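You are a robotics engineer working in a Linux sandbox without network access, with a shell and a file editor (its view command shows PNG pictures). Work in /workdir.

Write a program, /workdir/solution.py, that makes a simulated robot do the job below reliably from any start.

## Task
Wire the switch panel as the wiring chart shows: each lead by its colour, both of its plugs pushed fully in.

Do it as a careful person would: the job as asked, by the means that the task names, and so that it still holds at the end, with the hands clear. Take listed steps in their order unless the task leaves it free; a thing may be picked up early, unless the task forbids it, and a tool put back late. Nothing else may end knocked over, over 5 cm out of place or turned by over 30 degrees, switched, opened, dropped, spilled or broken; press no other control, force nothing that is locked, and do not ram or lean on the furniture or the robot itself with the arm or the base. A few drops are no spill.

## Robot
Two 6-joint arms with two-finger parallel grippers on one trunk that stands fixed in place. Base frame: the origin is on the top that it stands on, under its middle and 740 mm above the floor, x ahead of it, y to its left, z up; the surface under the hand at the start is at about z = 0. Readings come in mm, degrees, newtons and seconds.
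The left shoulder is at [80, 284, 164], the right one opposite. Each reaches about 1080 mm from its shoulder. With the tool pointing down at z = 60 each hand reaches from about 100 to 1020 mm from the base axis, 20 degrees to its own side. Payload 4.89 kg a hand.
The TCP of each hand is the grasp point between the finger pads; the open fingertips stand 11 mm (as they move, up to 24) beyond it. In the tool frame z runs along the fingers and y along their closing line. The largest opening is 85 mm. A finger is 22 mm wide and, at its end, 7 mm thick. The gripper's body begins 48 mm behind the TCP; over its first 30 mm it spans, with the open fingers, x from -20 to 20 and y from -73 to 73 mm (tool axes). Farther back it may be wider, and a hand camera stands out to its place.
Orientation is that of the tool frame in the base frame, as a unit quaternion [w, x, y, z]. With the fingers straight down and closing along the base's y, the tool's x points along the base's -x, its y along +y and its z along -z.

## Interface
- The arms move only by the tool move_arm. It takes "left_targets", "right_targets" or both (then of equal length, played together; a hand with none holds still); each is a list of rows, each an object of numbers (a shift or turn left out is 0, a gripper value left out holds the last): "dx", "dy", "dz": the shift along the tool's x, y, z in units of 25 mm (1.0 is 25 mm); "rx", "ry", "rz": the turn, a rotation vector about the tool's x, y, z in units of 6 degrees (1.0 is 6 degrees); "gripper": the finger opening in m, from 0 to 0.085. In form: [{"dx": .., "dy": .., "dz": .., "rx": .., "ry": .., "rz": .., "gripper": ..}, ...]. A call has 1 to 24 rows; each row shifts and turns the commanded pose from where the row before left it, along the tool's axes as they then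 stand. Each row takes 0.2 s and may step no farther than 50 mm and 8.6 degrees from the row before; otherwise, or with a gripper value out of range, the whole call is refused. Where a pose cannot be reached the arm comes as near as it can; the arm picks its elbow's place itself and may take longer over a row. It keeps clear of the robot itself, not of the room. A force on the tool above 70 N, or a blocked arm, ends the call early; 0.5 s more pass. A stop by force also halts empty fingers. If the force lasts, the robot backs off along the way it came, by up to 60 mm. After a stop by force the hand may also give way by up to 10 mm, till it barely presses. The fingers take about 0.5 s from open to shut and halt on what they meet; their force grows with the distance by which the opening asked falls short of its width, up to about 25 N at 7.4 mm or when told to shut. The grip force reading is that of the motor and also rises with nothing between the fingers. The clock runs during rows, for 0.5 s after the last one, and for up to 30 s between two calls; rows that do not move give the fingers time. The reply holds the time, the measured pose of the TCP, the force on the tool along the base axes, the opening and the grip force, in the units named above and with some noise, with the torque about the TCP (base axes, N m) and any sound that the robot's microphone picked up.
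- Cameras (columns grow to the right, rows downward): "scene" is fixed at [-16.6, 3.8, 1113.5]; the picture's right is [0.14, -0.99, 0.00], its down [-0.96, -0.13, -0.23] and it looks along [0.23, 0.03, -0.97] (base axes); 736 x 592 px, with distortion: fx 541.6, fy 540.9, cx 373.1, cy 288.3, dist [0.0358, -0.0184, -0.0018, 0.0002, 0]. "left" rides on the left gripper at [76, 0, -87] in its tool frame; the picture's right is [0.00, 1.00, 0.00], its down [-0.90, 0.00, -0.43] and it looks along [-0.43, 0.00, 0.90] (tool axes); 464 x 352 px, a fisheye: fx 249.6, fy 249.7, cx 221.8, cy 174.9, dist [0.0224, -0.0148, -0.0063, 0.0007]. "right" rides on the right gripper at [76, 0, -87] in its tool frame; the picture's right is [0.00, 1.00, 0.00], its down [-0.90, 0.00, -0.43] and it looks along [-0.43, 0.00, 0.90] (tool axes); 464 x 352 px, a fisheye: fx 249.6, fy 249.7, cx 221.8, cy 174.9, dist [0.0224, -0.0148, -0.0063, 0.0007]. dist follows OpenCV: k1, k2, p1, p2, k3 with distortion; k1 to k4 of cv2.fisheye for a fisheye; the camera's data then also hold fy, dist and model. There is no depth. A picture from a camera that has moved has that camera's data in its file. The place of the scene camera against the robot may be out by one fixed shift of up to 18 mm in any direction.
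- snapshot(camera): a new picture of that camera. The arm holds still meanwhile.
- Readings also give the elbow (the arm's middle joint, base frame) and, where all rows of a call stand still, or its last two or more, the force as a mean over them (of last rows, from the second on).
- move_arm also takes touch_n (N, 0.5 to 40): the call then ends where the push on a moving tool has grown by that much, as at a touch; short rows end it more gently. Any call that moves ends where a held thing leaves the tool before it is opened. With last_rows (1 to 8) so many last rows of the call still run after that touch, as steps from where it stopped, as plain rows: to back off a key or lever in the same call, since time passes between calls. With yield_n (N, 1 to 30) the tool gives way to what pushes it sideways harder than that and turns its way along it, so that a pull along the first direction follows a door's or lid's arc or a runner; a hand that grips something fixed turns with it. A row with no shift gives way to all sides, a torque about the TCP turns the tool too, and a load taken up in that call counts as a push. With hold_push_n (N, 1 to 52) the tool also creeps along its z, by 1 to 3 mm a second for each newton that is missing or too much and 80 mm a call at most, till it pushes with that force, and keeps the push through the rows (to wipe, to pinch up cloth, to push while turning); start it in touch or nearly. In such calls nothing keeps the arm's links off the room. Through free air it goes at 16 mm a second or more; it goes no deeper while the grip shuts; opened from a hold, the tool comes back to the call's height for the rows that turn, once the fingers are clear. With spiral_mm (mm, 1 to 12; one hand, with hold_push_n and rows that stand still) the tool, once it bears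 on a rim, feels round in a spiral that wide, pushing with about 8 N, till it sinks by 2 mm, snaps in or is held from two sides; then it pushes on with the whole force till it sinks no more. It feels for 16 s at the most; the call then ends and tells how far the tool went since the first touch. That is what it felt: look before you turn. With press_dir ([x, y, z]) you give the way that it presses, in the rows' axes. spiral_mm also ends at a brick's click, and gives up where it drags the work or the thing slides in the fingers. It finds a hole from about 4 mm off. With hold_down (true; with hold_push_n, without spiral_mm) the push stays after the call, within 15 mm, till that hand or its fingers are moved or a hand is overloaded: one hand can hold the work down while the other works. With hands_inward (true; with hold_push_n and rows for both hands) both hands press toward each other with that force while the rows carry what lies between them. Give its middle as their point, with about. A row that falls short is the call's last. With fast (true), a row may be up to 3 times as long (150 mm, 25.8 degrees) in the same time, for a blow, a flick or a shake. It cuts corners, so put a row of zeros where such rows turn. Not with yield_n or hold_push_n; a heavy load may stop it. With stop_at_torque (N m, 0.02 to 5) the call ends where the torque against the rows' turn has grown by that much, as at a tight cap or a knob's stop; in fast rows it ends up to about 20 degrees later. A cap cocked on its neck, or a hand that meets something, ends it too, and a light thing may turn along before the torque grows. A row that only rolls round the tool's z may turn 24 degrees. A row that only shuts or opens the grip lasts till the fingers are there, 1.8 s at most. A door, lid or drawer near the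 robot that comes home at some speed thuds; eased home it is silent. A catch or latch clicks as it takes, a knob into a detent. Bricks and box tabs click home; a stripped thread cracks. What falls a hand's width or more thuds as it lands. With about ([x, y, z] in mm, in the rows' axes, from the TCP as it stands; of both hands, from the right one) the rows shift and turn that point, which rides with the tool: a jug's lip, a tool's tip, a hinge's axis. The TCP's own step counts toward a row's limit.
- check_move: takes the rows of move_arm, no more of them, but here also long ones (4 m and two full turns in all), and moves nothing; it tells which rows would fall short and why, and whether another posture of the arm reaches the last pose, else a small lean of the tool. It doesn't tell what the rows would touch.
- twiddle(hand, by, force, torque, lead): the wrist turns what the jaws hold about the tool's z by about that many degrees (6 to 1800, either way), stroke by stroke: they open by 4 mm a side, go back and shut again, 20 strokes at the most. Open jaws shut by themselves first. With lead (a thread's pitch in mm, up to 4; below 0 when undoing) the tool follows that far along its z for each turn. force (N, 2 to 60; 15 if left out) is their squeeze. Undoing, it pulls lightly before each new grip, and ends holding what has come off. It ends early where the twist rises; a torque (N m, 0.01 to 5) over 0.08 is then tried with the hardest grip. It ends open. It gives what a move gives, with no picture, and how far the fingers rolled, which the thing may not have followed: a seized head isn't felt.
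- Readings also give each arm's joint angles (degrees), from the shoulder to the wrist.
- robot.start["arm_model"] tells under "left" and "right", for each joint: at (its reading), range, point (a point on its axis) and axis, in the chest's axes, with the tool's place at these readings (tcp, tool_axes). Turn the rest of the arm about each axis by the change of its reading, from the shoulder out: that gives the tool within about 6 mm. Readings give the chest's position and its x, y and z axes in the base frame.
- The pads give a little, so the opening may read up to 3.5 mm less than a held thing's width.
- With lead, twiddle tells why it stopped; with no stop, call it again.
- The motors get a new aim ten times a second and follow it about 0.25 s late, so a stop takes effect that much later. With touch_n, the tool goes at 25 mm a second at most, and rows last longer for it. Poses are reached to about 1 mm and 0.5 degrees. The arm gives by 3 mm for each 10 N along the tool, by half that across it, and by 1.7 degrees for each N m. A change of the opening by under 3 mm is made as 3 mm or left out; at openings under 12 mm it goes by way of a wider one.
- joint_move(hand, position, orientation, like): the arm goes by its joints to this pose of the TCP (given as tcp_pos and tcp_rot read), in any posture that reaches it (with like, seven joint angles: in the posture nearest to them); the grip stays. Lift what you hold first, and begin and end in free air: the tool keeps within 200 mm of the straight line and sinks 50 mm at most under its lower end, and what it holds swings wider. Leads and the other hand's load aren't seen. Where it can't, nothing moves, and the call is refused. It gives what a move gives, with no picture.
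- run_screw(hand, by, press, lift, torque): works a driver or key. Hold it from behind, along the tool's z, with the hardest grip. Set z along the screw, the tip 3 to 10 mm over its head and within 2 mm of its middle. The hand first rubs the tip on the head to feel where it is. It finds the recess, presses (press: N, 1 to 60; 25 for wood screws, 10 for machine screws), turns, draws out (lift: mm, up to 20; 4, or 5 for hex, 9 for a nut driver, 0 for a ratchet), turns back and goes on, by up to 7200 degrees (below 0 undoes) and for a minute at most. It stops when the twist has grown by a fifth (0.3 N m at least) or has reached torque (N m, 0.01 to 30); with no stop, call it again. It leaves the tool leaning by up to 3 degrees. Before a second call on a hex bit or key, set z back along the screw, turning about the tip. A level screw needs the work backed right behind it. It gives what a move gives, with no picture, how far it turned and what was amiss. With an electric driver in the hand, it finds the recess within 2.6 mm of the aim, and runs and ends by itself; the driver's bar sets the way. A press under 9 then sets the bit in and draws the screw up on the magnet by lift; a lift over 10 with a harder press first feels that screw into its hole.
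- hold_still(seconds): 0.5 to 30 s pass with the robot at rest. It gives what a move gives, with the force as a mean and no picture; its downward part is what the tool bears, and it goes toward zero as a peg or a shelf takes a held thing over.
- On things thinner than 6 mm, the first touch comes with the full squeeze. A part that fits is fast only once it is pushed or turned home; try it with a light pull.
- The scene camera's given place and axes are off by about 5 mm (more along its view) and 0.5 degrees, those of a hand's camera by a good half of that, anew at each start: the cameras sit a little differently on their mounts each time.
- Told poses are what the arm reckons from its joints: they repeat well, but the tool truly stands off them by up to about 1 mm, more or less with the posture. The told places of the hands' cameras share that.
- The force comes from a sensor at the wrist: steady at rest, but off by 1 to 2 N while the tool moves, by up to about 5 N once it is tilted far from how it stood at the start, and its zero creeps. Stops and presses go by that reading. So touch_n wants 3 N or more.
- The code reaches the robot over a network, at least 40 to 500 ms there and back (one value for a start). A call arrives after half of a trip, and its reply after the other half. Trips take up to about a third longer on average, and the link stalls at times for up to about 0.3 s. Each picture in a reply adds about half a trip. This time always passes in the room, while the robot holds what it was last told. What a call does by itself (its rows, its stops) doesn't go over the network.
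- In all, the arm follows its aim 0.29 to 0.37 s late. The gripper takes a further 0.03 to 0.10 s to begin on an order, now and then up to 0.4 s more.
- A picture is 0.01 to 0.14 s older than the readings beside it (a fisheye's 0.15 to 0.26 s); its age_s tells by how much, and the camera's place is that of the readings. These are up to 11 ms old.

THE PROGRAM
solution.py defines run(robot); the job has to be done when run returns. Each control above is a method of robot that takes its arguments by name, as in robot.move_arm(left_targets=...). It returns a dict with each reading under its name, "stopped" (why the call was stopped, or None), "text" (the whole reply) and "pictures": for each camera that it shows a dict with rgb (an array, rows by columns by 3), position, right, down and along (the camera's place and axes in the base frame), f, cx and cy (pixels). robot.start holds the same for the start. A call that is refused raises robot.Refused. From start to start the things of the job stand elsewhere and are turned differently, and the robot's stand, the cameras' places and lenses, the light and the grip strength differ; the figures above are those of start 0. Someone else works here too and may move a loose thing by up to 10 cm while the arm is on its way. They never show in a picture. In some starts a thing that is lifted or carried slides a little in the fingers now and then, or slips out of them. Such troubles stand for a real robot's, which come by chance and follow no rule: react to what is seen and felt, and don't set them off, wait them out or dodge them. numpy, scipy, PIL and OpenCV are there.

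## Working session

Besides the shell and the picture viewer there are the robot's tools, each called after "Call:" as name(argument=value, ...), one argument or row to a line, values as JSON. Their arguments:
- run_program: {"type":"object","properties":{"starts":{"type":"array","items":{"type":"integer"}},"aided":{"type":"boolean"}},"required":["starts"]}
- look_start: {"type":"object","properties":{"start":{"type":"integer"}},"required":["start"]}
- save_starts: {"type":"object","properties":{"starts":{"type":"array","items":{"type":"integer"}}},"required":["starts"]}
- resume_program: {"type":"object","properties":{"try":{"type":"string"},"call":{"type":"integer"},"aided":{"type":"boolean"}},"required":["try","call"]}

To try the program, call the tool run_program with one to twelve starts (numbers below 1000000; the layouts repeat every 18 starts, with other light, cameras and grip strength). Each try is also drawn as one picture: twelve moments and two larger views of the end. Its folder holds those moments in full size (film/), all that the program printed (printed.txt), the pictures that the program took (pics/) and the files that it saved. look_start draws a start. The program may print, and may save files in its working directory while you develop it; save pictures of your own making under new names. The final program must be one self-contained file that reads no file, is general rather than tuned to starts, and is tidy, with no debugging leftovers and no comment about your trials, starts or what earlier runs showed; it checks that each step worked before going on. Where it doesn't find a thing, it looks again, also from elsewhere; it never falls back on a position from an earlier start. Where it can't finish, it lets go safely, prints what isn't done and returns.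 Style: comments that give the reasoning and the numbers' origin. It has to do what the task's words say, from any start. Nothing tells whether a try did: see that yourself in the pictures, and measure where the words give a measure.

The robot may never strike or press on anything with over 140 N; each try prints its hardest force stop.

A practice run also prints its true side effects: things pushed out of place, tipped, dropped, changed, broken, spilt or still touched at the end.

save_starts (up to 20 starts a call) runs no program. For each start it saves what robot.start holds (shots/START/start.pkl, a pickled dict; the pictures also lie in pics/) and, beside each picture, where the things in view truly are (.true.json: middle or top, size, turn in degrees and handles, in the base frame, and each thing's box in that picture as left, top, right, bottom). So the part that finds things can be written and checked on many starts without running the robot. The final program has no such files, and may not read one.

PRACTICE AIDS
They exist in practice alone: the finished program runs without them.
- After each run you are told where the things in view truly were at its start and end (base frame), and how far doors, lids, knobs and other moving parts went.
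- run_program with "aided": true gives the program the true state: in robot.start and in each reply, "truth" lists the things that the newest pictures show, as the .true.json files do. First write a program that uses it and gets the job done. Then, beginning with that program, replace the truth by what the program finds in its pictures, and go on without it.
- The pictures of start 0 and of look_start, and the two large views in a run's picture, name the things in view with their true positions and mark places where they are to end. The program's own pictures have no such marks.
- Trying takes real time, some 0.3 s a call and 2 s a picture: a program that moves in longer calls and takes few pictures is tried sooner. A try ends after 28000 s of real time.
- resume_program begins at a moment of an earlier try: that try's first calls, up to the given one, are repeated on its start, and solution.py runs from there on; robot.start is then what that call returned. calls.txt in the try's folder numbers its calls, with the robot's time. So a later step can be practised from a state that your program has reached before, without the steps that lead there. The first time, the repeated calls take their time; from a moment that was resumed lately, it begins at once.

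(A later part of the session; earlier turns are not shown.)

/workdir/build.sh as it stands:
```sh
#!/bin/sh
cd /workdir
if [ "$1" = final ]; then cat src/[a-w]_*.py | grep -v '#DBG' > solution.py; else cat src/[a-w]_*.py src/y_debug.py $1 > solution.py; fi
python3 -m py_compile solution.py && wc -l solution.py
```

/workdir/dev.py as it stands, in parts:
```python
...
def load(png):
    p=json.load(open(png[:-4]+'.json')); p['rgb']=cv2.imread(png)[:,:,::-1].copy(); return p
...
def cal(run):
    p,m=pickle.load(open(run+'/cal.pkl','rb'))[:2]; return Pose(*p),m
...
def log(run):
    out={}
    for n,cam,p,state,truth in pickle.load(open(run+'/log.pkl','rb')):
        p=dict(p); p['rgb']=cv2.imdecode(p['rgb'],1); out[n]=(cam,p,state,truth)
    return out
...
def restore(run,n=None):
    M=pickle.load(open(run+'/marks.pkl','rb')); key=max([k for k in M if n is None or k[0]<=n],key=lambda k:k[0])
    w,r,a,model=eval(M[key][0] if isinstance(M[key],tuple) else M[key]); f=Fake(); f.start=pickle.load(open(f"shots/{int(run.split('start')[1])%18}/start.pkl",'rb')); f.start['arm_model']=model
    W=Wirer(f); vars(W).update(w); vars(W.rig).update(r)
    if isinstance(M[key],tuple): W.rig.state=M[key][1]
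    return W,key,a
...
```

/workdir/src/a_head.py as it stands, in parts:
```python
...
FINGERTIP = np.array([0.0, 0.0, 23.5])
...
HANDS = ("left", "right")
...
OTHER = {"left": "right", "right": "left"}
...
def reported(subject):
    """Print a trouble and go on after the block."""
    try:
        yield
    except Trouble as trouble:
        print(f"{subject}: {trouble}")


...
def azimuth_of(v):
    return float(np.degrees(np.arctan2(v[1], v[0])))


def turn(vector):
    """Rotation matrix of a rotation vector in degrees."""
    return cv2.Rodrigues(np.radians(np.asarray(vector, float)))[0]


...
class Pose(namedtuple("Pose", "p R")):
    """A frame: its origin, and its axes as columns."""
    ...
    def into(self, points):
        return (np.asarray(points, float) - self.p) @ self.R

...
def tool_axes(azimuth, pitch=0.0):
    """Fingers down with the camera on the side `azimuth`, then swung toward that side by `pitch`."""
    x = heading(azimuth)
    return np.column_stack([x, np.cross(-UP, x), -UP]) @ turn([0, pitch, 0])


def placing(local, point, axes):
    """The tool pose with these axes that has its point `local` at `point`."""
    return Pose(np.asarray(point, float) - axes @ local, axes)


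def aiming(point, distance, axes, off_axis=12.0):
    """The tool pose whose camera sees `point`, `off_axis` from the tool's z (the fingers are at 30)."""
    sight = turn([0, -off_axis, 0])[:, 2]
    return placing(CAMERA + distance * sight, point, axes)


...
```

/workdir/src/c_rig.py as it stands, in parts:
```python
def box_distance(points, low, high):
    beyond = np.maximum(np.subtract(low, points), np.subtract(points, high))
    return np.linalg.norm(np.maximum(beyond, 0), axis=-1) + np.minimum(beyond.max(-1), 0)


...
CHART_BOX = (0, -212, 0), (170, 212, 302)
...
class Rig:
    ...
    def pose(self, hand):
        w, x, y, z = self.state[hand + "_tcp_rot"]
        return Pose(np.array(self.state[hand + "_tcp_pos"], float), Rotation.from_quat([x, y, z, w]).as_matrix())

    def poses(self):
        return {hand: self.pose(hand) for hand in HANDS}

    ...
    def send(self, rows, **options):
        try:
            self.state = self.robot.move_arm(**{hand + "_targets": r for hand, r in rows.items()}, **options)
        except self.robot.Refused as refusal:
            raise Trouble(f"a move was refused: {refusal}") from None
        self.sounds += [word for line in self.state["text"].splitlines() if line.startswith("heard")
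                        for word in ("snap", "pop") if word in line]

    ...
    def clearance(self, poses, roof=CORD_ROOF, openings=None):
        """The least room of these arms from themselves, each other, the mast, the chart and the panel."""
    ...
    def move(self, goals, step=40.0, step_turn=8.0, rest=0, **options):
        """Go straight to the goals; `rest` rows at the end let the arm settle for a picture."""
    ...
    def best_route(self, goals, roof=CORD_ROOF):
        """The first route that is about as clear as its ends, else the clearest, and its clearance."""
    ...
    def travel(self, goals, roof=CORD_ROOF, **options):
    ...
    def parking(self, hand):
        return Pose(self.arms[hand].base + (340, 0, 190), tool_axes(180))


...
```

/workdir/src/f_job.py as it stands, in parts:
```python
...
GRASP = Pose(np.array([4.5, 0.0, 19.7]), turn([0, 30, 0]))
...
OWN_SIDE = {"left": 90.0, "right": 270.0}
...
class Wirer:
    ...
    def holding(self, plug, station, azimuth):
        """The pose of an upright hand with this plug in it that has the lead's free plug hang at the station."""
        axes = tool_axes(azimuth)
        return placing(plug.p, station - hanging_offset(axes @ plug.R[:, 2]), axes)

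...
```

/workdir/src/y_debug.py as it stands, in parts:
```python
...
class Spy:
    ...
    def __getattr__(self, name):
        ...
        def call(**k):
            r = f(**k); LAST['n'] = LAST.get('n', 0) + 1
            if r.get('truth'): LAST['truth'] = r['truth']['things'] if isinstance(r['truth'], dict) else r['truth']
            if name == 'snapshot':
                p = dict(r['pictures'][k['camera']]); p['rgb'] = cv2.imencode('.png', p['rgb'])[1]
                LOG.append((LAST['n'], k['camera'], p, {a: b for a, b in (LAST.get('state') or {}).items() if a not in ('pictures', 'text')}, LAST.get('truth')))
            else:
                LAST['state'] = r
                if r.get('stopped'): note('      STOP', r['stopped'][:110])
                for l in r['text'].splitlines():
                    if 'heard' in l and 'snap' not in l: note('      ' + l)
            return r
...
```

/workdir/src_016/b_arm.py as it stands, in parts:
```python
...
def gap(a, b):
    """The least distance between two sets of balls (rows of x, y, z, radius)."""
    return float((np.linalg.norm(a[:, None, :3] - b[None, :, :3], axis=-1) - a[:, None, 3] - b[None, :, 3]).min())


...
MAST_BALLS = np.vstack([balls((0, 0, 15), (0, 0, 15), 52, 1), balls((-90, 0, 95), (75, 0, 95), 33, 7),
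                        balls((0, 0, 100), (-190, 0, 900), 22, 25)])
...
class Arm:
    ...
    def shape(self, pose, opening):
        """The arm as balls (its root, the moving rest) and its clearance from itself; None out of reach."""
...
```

View /workdir/start0/pics/000_scene.png

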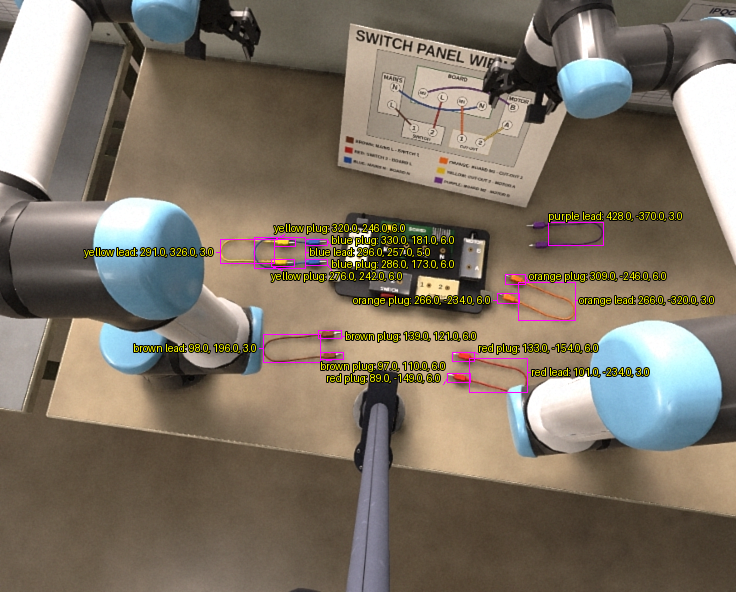

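```bash
cd /workdir; cat e.sh f.sh p.sh res.py t21.py; ls runs | tail -30
```

```text
#!/bin/bash
# events only
for r in runs/$(printf %03d $1)_start${2:-*}; do echo "== $r  spirals $(grep -c ' spiral' $r/printed.txt)"; grep -E 'lead: |heard|in False|inspect|Error|Not done|wired|survey' $r/printed.txt | sed -E 's/; the commanded.*//; s/the force on the tool changed by as much as was asked/TOUCH/; s/stopped in row/row/; s/ +/ /g' | sed -E '/inspect/ s/\([A-Z-]+ [A-Z0-9]+ ([-0-9.inf]+)\)/\1/g' | cut -c1-130 | uniq -c | sed -E 's/^ +1 //; s/^ +//'; done
f () 
{ 
    W=125 ./p.sh 16 $1 | awk -v a=$2 -v b=$3 '/^#/{n=substr($1,2)+0} n>=a&&n<=b' | grep -v "STOP\|press" | sed -E 's/the force on the tool.*/TOUCH/; s/ +/ /g'
}
#!/bin/bash
# p.sh run [start] [grep pattern]
for r in runs/$(printf %03d $1)_start${2:-*}; do echo "== $r"; grep -v '^ *$' $r/printed.txt | grep -v '^ *[~^]*$' | grep -E -- "${3:-.}" | cut -c1-${W:-170}; done
# res.py run:start call < code  : build a solution.py that resumes there (W, rig, args are given)
import sys,pickle,os,textwrap
r,s=sys.argv[1].split(':'); run=f'runs/{int(r):03d}_start{s}'; M=pickle.load(open(run+'/marks.pkl','rb')); n=int(sys.argv[2])
key=max([k for k in M if k[0]<=n],key=lambda k:k[0]); print('mark',key)
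open('/tmp/res_tail.py','w').write(f'''

from numpy import array, float64, float32
def _run(robot):
    w, r, args, model = {M[key][0]}
    robot.start['arm_model'] = model
    LAST['n'] = {n}; LAST['state'] = robot.start
    W = Wirer(robot); vars(W).update(w); rig = W.rig; vars(rig).update(r)
'''+textwrap.indent(sys.stdin.read(),'    '))
os.system('./build.sh /tmp/res_tail.py')
# picks and stations in all layouts, from the truth
from dev import *
import dev
from multiprocessing import Pool
PY={0:-30,1:-30,2:-30,3:20,4:-30,5:-80,11:70,14:-30,15:-30}
def one(n):
    out=[]; dev.note=lambda *a: out.append(a)
    W,key,a=restore('runs/016_start15',60); rig=W.rig
    c=pickle.load(open([f for f in sorted(glob.glob(f'runs/*_start{n}/cal.pkl'))][-1],'rb')); rig.panel=Pose(c[0][0]*(1,1,0),c[0][1]); rig.chart=Pose(*c[2])
    T=[t for f in glob.glob(f'shots/{n}/pics/*scene.true.json') for t in json.load(open(f))['things']]; line=''
    W.lying={c:[Sighting(Pose(np.array(t['centre']),plug_axes(unit((np.array(t['centre'])-min([k for l in T if l['name']==c+' lead' for k in l['corners']],key=lambda k:np.linalg.norm(np.subtract(k,t['centre']))))*(1,1,0)))),.9,{},0.) for t in T if t['name']==c+' plug' and any(l['name']==c+' lead' for l in T)] for c in ORDER}
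    for c in ORDER:
        if not W.lying[c]: continue
        try: h,s,st,roof=W.plan_pick(c)
        except Trouble: line+=c+' FAIL | '; continue
        m=out[-1][2][0][0]; setpose(rig,h,grasp_from_above(s,*st)); W.held={}; W.take(h,s.pose); p,_=W.plan_station(h,0.04)
        line+='%s %s%s %d st%d,%d %d | '%(c[:2],h[0],'' if not any(st) else st,m,p[0],p[1]-rig.panel.p[1],out[-1][1][0])
    return str(n)+' '+line
if __name__=='__main__': print('\n'.join(Pool(2).map(one,list(PY))))
007_start8
008_start0
008_start1
009_start0
009_start1
009_start2
009_start3
010_start0
010_start1
010_start2
010_start4
011_start1
012_start1
013_start0
013_start1
013_start15
013_start2
013_start3
013_start5
014_start15
015_start15
016_start0
016_start11
016_start14
016_start15
016_start2
016_start5
017_start15
018_start15
019_start15
```

```bash
cd /workdir; ./p.sh 16 15 | tail -12; tail -6 runs/016_start15/calls.txt | cut -c1-400; cat dev.py
```

```text
  File "solution.py", line 1287, in run
    note('inspect', list(wirer.inspect().items()))  #DBG
  File "solution.py", line 1273, in inspect
    for _, view in self.vantage(hand, point, 280, stances) or self.vantage(OTHER[hand], point, 280, stances):
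  File "solution.py", line 823, in vantage
    rig.travel(goals, rest=2)
  File "solution.py", line 435, in travel
    self.move(leg, **{**options, "rest": 0})
  File "solution.py", line 392, in move
    raise Trouble(f"the {hand} hand fell short")
<run_path>.Trouble: the right hand fell short
end at 1129.5 
562 1121.1 s move_arm
563 1121.3 s snapshot
564 1123.4 s move_arm
565 1123.6 s snapshot
566 1125.1 s move_arm
567 1129.5 s move_arm
import glob,json,pickle,os,sys,time
exec(''.join(open(f).read() for f in sorted(glob.glob('/workdir/src/[a-w]_*.py'))))
from mont import montage
np.set_printoptions(precision=2,suppress=True,linewidth=170)
def load(png):
    p=json.load(open(png[:-4]+'.json')); p['rgb']=cv2.imread(png)[:,:,::-1].copy(); return p
def pics(run): return sorted([f for f in glob.glob(run+'/pics/*.png') if 'scene' not in f and '/000_' not in f],key=lambda f:int(os.path.basename(f).split('_')[0]))
def cal(run):
    p,m=pickle.load(open(run+'/cal.pkl','rb'))[:2]; return Pose(*p),m
def view(f):
    return View(load(f),cal(os.path.dirname(os.path.dirname(f)))[1]['left' if 'left' in f else 'right'])
def runof(prefix): return glob.glob(f'/workdir/runs/{prefix}')[0] if '_' in prefix else sorted(glob.glob(f'/workdir/runs/{prefix}*'))[0]
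def log(run):
    out={}
    for n,cam,p,state,truth in pickle.load(open(run+'/log.pkl','rb')):
        p=dict(p); p['rgb']=cv2.imdecode(p['rgb'],1); out[n]=(cam,p,state,truth)
    return out
def lview(run,L,n): return View(L[n][1],cal(run)[1][L[n][0]])
def tool(L,n,h=None):
    h=h or L[n][0]; s=L[n][2]; w,x,y,z=s[h+'_tcp_rot']; return Pose(np.array(s[h+'_tcp_pos'],float),Rotation.from_quat([x,y,z,w]).as_matrix())
from numpy import array, float64, float32
class Fake: pass
def restore(run,n=None):
    M=pickle.load(open(run+'/marks.pkl','rb')); key=max([k for k in M if n is None or k[0]<=n],key=lambda k:k[0])
    w,r,a,model=eval(M[key][0] if isinstance(M[key],tuple) else M[key]); f=Fake(); f.start=pickle.load(open(f"shots/{int(run.split('start')[1])%18}/start.pkl",'rb')); f.start['arm_model']=model
    W=Wirer(f); vars(W).update(w); vars(W.rig).update(r)
    if isinstance(M[key],tuple): W.rig.state=M[key][1]
    return W,key,a
def setpose(rig,h,p):
    x,y,z,w=Rotation.from_matrix(p.R).as_quat(); rig.state[h+'_tcp_pos']=p.p; rig.state[h+'_tcp_rot']=[w,x,y,z]
```

```bash
cd /workdir; cp solution.py /tmp/sol_bak.py; cat > solution.py <<'E'
def run(robot):
    print(robot.start['text'][:1500])
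E
python3 - <<'E'
from dev import *
L=log('runs/016_start15')
for n in sorted(L)[-3:]:
    s=L[n][2]; print(n,L[n][0],s['right_tcp_pos'],s['right_tcp_rot'],s['right_joint angles'],s['left_tcp_pos'])
E
```

```text
561 left [401.1, -420.8, 353.2] [0.0, 0.0, 1.0, 0.0] [-23.3, -24.4, 0.0, 108.0, 83.5, 90.0, -23.2] [221.7, 160.9, 213.6]
563 right [88.4, -63.1, 214.6] [0.255, -0.167, 0.951, 0.046] [80.8, -21.5, 0.0, 135.9, 130.2, 115.8, 57.3] [400.0, 419.5, 354.5]
565 right [99.8, -51.2, 214.5] [0.245, -0.289, 0.922, 0.077] [75.1, -23.7, 0.0, 139.2, 139.2, 108.8, 36.4] [400.9, 420.8, 354.4]
```

Call:
resume_program(
  try="016_start15",
  call=567,
)

```text
start 15: the program ran to its end; ended at 1116 s after 0 calls; force stops 4, the hardest at 139 N; side effects: none; picture: runs/020_start15/film.png
truly, at the start (base frame, mm): brown lead middle [29.0, 243.0, 3.0]; brown plug middle [56.0, 162.0, 6.0], turned -54.0 degrees; brown plug middle [92.0, 186.0, 6.0], turned -62.0 degrees; red lead middle [86.0, -245.0, 3.0]; red plug middle [25.0, -184.0, 6.0], turned -60.0 degrees; red plug middle [63.0, -162.0, 6.0], turned -58.0 degrees; blue lead middle [252.0, 299.0, 3.0]; blue plug middle [205.0, 227.0, 6.0], turned -106.0 degrees; blue plug middle [247.0, 213.0, 6.0], turned -111.0 degrees; orange lead middle [223.0, -325.0, 3.0]; orange plug middle [211.0, -240.0, 6.0], turned -103.0 degrees; orange plug middle [255.0, -246.0, 6.0], turned -99.0 degrees; yellow lead middle [322.0, 273.0, 3.0]; yellow plug middle [340.0, 189.0, 6.0], turned -64.0 degrees; yellow plug middle [379.0, 209.0, 6.0], turned -69.0 degrees; purple lead middle [316.0, -376.0, 3.0]
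truly, at the end (base frame, mm): brown lead middle [29.0, 243.0, 3.0]; brown plug middle [56.0, 162.0, 6.0], turned -54.0 degrees; brown plug middle [92.0, 186.0, 6.0], turned -62.0 degrees; red lead middle [284.0, 36.0, 44.0]; red plug middle [242.0, -10.0, 49.0], turned 164.0 degrees; red plug middle [243.0, 18.0, 38.0], turned -29.0 degrees; blue lead middle [252.0, 299.0, 3.0]; blue plug middle [205.0, 227.0, 6.0], turned -106.0 degrees; blue plug middle [247.0, 213.0, 6.0], turned -117.0 degrees; orange lead middle [157.0, -40.0, 89.0]; orange plug middle [159.0, -16.0, 41.0], turned -41.0 degrees; orange plug middle [241.0, -49.0, 41.0], turned 171.0 degrees; yellow lead middle [322.0, 273.0, 3.0]; yellow plug middle [340.0, 189.0, 6.0], turned 44.0 degrees; yellow plug middle [379.0, 209.0, 6.0], turned -69.0 degrees; purple lead middle [293.0, 214.0, 11.0]
time_s: 1115.6
left_tcp_pos: [431.5, 133.3, 481.4]
left_tcp_rot: [0.484, 0.708, -0.514, 0.017]
left_ft_force: [-0.4, -1.3, -3.6]
left_wrist_torque: [-0.19, 0.28, -0.02]
left_gripper_width: 22.1
left_gripper_force: 0.0
left_joint angles: [-2.1, 3.7, 0.0, 73.0, 33.5, 46.8, 88.2]
left_elbow: [87.9, 413.9, 587.9]
right_tcp_pos: [76.0, -4.3, 121.7]
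right_tcp_rot: [0.235, -0.572, 0.779, 0.105]
right_ft_force: [-0.5, 1.5, -0.3]
right_wrist_torque: [-0.18, -0.06, -0.05]
right_gripper_width: 22.1
right_gripper_force: 0.2
right_joint angles: [72.8, -6.9, 0.0, 147.6, 169.9, 96.3, -1.4]
right_elbow: [37.9, -467.1, 586.0]
right hand out of reach, approached as far as the arm can: row 2 (row 2: the arm would meet the robot's body; short by 6.0 mm and 6.0 degrees)
left joints allow a turn about the tool's z of: [260.0, -80.0]
right joints allow a turn about the tool's z of: [0.0, 0.0]
chest position: [0.1, 0.0, 164.1]
chest axes: [[1.0, 0.0, 0.0], [0.0, 1.0, 0.0], [0.0, 0.0, 1.0]]
hardest press of base, trunk or arm so far: 105 N
stops so far: 8, the hardest at 139 N
```

```bash
cd /workdir; cat > /tmp/tail.py <<'E'

def _run(robot):
    W = Wirer(robot); rig = W.rig
    rig.travel({h: rig.parking(h) for h in HANDS})
    def show(tag):
        print(tag, rig.pose('right').p, 'model clearance %.1f' % rig.clearance({'right': rig.pose('right')}), [l[:170] for l in rig.state['text'].splitlines() if 'reach' in l or 'hardest' in l])
    for az, pitch, z in ((180, -30, 214), (215, -30, 214), (145, -30, 260), (180, -30, 340), (180, 0, 214)):
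        start = Pose(np.array([200., -60, z]), tool_axes(az, pitch))
        rig.travel({'right': start})
        for x in range(190, 0, -10):
            goal = Pose(np.array([x, -60., z]), start.R)
            if rig.clearance({'right': goal}) < 3: show('limit'); break
            try: rig.move({'right': goal})
            except Trouble:
                show('short'); break
        try: rig.move({'right': start})
        except Trouble: pass
        show('  back')
E
sed -i "s/if 'heard' in l and 'snap' not in l: note('      ' + l)/if 'heard' in l and 'snap' not in l or 'out of reach' in l: note('      ' + l[:200])/" src/y_debug.py; ./build.sh /tmp/tail.py
```

```text
1541 solution.py
```

Call:
run_program(
  starts=[15],
  aided=true,
)

```text
start 15: the program ran to its end; ended at 92 s after 78 calls; force stops 0; side effects: none; picture: runs/021_start15/film.png
truly, at the start (base frame, mm): brown lead middle [29.0, 243.0, 3.0]; brown plug middle [56.0, 162.0, 6.0], turned -54.0 degrees; brown plug middle [92.0, 186.0, 6.0], turned -62.0 degrees; red lead middle [86.0, -245.0, 3.0]; red plug middle [25.0, -184.0, 6.0], turned -60.0 degrees; red plug middle [63.0, -162.0, 6.0], turned -58.0 degrees; blue lead middle [252.0, 299.0, 3.0]; blue plug middle [205.0, 227.0, 6.0], turned -106.0 degrees; blue plug middle [247.0, 213.0, 6.0], turned -111.0 degrees; orange lead middle [223.0, -325.0, 3.0]; orange plug middle [211.0, -240.0, 6.0], turned -103.0 degrees; orange plug middle [255.0, -246.0, 6.0], turned -99.0 degrees; yellow lead middle [322.0, 273.0, 3.0]; yellow plug middle [340.0, 189.0, 6.0], turned -64.0 degrees; yellow plug middle [379.0, 209.0, 6.0], turned -69.0 degrees; purple lead middle [316.0, -376.0, 3.0]
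truly, at the end (base frame, mm): brown lead middle [29.0, 243.0, 3.0]; brown plug middle [56.0, 162.0, 6.0], turned -54.0 degrees; brown plug middle [92.0, 186.0, 6.0], turned -62.0 degrees; red lead middle [86.0, -245.0, 3.0]; red plug middle [25.0, -184.0, 6.0], turned -60.0 degrees; red plug middle [63.0, -162.0, 6.0], turned -58.0 degrees; blue lead middle [252.0, 299.0, 3.0]; blue plug middle [205.0, 227.0, 6.0], turned -106.0 degrees; blue plug middle [247.0, 213.0, 6.0], turned -111.0 degrees; orange lead middle [223.0, -325.0, 3.0]; orange plug middle [211.0, -240.0, 6.0], turned -103.0 degrees; orange plug middle [255.0, -246.0, 6.0], turned -99.0 degrees; yellow lead middle [322.0, 273.0, 3.0]; yellow plug middle [340.0, 189.0, 6.0], turned -64.0 degrees; yellow plug middle [379.0, 209.0, 6.0], turned -69.0 degrees; purple lead middle [316.0, -376.0, 3.0]
```

```bash
cd /workdir; W=260 ./p.sh 21 15
```

```text
== runs/021_start15
limit [ 89.7 -59.8 214.5] model clearance 4.7 []
  back [200.5 -60.7 213.4] model clearance 68.7 []
limit [ 59.6 -61.  213.7] model clearance 9.8 []
  back [200.1 -59.4 213.6] model clearance 78.0 []
limit [100.4 -60.2 260.2] model clearance 5.5 []
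  back [200.2 -60.3 260.4] model clearance 66.9 []
limit [ 59.9 -59.5 339.2] model clearance 5.1 []
  back [199.3 -60.3 340.9] model clearance 68.5 []
limit [ 20.  -60.1 213.4] model clearance 9.8 []
  back [200.6 -59.4 213.6] model clearance 79.7 []
end at 92.4 
```

```bash
cd /workdir; cat > /tmp/tail.py <<'E'

def _run(robot):
    W = Wirer(robot); rig = W.rig
    rig.travel({h: rig.parking(h) for h in HANDS})
    def show(tag):
        print(tag, rig.pose('right').p, 'model clearance %.1f' % rig.clearance({'right': rig.pose('right')}), rig.state['right_joint angles'])
    def q(w,x,y,z): return Rotation.from_quat([x,y,z,w]).as_matrix()
    rig.travel({'right': Pose(np.array([99.8, -51.2, 214.5]), q(0.245, -0.289, 0.922, 0.077))}); show('at')
    for az in (145, 130, 115):
        goal = aiming((160, 10, 42), 280, tool_axes(az, -30))
        print(az, rig.clearance({'right': goal}), rig.best_route({'right': goal})[1], [l['right'].p for l in rig.best_route({'right': goal})[0]])
        with reported('x'): rig.travel({'right': goal})
        show('  now')
    rig.travel({h: rig.parking(h) for h in HANDS})
    with reported('far'): rig.move({'right': Pose(np.array([900., -420, 650]), tool_axes(180))})
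    show('far')
    rig.send({'right': [{'dz': 1}]*2}); show('50 down')
E
./build.sh /tmp/tail.py
```

```text
1540 solution.py
```

Call:
run_program(
  starts=[15],
  aided=true,
)

```text
start 15: the program ran to its end; ended at 14 s after 5 calls; force stops 0; side effects: none; picture: runs/022_start15/film.png
truly, at the start (base frame, mm): brown lead middle [29.0, 243.0, 3.0]; brown plug middle [56.0, 162.0, 6.0], turned -54.0 degrees; brown plug middle [92.0, 186.0, 6.0], turned -62.0 degrees; red lead middle [86.0, -245.0, 3.0]; red plug middle [25.0, -184.0, 6.0], turned -60.0 degrees; red plug middle [63.0, -162.0, 6.0], turned -58.0 degrees; blue lead middle [252.0, 299.0, 3.0]; blue plug middle [205.0, 227.0, 6.0], turned -106.0 degrees; blue plug middle [247.0, 213.0, 6.0], turned -111.0 degrees; orange lead middle [223.0, -325.0, 3.0]; orange plug middle [211.0, -240.0, 6.0], turned -103.0 degrees; orange plug middle [255.0, -246.0, 6.0], turned -99.0 degrees; yellow lead middle [322.0, 273.0, 3.0]; yellow plug middle [340.0, 189.0, 6.0], turned -64.0 degrees; yellow plug middle [379.0, 209.0, 6.0], turned -69.0 degrees; purple lead middle [316.0, -376.0, 3.0]
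truly, at the end (base frame, mm): brown lead middle [29.0, 243.0, 3.0]; brown plug middle [56.0, 162.0, 6.0], turned -54.0 degrees; brown plug middle [92.0, 186.0, 6.0], turned -62.0 degrees; red lead middle [86.0, -245.0, 3.0]; red plug middle [25.0, -184.0, 6.0], turned -60.0 degrees; red plug middle [63.0, -162.0, 6.0], turned -58.0 degrees; blue lead middle [252.0, 299.0, 3.0]; blue plug middle [205.0, 227.0, 6.0], turned -106.0 degrees; blue plug middle [247.0, 213.0, 6.0], turned -111.0 degrees; orange lead middle [223.0, -325.0, 3.0]; orange plug middle [211.0, -240.0, 6.0], turned -103.0 degrees; orange plug middle [255.0, -246.0, 6.0], turned -99.0 degrees; yellow lead middle [322.0, 273.0, 3.0]; yellow plug middle [340.0, 189.0, 6.0], turned -64.0 degrees; yellow plug middle [379.0, 209.0, 6.0], turned -69.0 degrees; purple lead middle [316.0, -376.0, 3.0]
```

```bash
cd /workdir; W=260 ./p.sh 22 15
```

```text
== runs/022_start15
at [ 99.5 -52.4 214.5] model clearance 42.5 [74.9, -23.8, 0.0, 139.0, 138.3, 108.4, 36.6]
145 -1.2776761972918536 -1.2776761971606874 [array([ 99.5, -52.4, 214.5]), array([ 390.1, -300. ,  340. ]), array([ 96.1,  54.8, 212.7]), array([ 96.1,  54.8, 212.7])]
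x: no clear way for the arm
  now [ 99.5 -52.4 214.5] model clearance 42.5 [74.9, -23.8, 0.0, 139.0, 138.3, 108.4, 36.6]
130 42.710256940206975 -14.194964235773597 [array([109.8,  69.8, 212.7])]
x: no clear way for the arm
  now [ 99.5 -52.4 214.5] model clearance 42.5 [74.9, -23.8, 0.0, 139.0, 138.3, 108.4, 36.6]
115 73.83393159549834 -12.594741046145103 [array([127. ,  80.7, 212.7])]
x: no clear way for the arm
  now [ 99.5 -52.4 214.5] model clearance 42.5 [74.9, -23.8, 0.0, 139.0, 138.3, 108.4, 36.6]
#4       right hand out of reach, approached as far as the arm can: row 10 (row 10: joint 3 at its end (1 is at the shoulder); short by 26.0 mm and 0.0 degrees)
far: the right hand fell short
far [ 712.3 -418.1  538. ] model clearance -1000.0 [-11.6, 39.1, 0.0, 4.1, 43.6, 90.1, -11.9]
50 down [ 712.7 -417.7  487.8] model clearance 79.6 [-11.6, 27.1, 0.0, 34.4, 61.7, 90.1, -11.8]
end at 14.1 
```

```bash
cd /workdir; cat > t22.py <<'E'
from dev import *
import dev
dev.note=lambda *a: None
def parts(rig,poses,roof):
    out={}; bodies=[]
    for h,p in poses.items():
        s=rig.arms[h].shape(p,40)
        if s is None: out[h[0]+'reach']=-999; continue
        root,limbs,own=s; bodies.append(np.vstack([root,limbs])); c,r=limbs[:,:3],limbs[:,3]
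        out[h[0]+'own']=own; out[h[0]+'mast']=gap(bodies[-1],MAST_BALLS); out[h[0]+'chart']=(box_distance(rig.chart.into(c),*CHART_BOX)-r).min()
    if len(bodies)==2: out['each']=gap(*bodies)
    k=min(out,key=out.get); return out[k],k
for n in (5,15,0):
    W,key,a=restore('runs/016_start15',60); rig=W.rig
    c=pickle.load(open([f for f in sorted(glob.glob(f'runs/*_start{n}/cal.pkl'))][-1],'rb')); rig.panel=Pose(c[0][0]*(1,1,0),c[0][1]); rig.chart=Pose(*c[2])
    print(n,rig.panel.p,azimuth_of(rig.panel.R[:,0]),'chart',rig.chart.p,azimuth_of(rig.chart.R[:,1])-90)
    for hand in HANDS:
      other=OTHER[hand]; held=Pose(np.array([0,0,20.]),turn([0,90,0]))
      for y in (-255,-325,-400):
        line=''
        for x in (240,280,320,360,400,440,480):
            st=np.array([x,rig.panel.p[1]+y,140.]); 
            best=max(min(parts(rig,{h:pose,OTHER[h]:placing(FINGERTIP,st,tool_axes(OWN_SIDE[OTHER[h]]+d,-40))},66) for h,pose in ((hand,W.holding(held,st,OWN_SIDE[hand]+sw)),(other,W.holding(GRASP,st,OWN_SIDE[other]))) for d in (-45,0,45)) for sw in (0,35,-35))
            line+='%d:%d %s  '%(x,*best)
        print('  ',hand,y,line)
E
python3 t22.py
```

```text
5 [340.31 -80.12   0.  ] -0.09595183041521041 chart [517. -96.   0.] -1.5
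   left -255 240:-999 rreach  280:-999 rreach  320:-999 rreach  360:-999 lreach  400:-999 lreach  440:-999 lreach  480:-999 lreach  
   left -325 240:-999 lreach  280:-999 lreach  320:-999 lreach  360:-999 lreach  400:-999 lreach  440:-999 lreach  480:-999 lreach  
   left -400 240:-999 lreach  280:-999 lreach  320:-999 lreach  360:-999 lreach  400:-999 lreach  440:-999 lreach  480:-999 lreach  
   right -255 240:-999 rreach  280:-999 rreach  320:-999 rreach  360:-27 rmast  400:-999 lreach  440:-999 lreach  480:-999 lreach  
   right -325 240:-999 lreach  280:-999 lreach  320:-999 lreach  360:-999 lreach  400:-999 lreach  440:-999 lreach  480:-999 lreach  
   right -400 240:-999 lreach  280:-999 lreach  320:-999 lreach  360:-999 lreach  400:-999 lreach  440:-999 lreach  480:-999 lreach  
15 [241.06 -29.94   0.  ] -0.11013718523246033 chart [411. -81.   0.] -1.5
   left -255 240:-999 rreach  280:-999 rreach  320:-999 rreach  360:-16 rmast  400:-19 lchart  440:-54 lchart  480:-999 lreach  
   left -325 240:-999 rreach  280:-999 rreach  320:-999 lreach  360:-999 lreach  400:-999 lreach  440:-999 lreach  480:-999 lreach  
   left -400 240:-999 lreach  280:-999 lreach  320:-999 lreach  360:-999 lreach  400:-999 lreach  440:-999 lreach  480:-999 lreach  
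   right -255 240:-999 rreach  280:-999 rreach  320:-999 rreach  360:-16 rmast  400:-19 lchart  440:-54 lchart  480:-999 lreach  
   right -325 240:-999 rreach  280:-999 rreach  320:-999 rreach  360:-999 lreach  400:-999 lreach  440:-999 lreach  480:-999 lreach  
   right -400 240:-999 lreach  280:-999 lreach  320:-999 lreach  360:-999 lreach  400:-999 lreach  440:-999 lreach  480:-999 lreach  
0 [341.03 -29.82   0.  ] -0.10568233537435116 chart [490. -51.   0.] -6.0
   left -255 240:-999 rreach  280:-999 rreach  320:-999 rreach  360:-15 rmast  400:24 rown  440:5 lchart  480:-999 lreach  
   left -325 240:-999 rreach  280:-999 rreach  320:-999 lreach  360:-999 lreach  400:-999 lreach  440:-999 lreach  480:-999 lreach  
   left -400 240:-999 lreach  280:-999 lreach  320:-999 lreach  360:-999 lreach  400:-999 lreach  440:-999 lreach  480:-999 lreach  
   right -255 240:-999 rreach  280:-999 rreach  320:-999 rreach  360:-15 rmast  400:24 rown  440:5 lchart  480:-999 lreach  
   right -325 240:-999 rreach  280:-999 rreach  320:-999 rreach  360:-999 lreach  400:-999 lreach  440:-999 lreach  480:-999 lreach  
   right -400 240:-999 lreach  280:-999 lreach  320:-999 lreach  360:-999 lreach  400:-999 lreach  440:-999 lreach  480:-999 lreach  
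```

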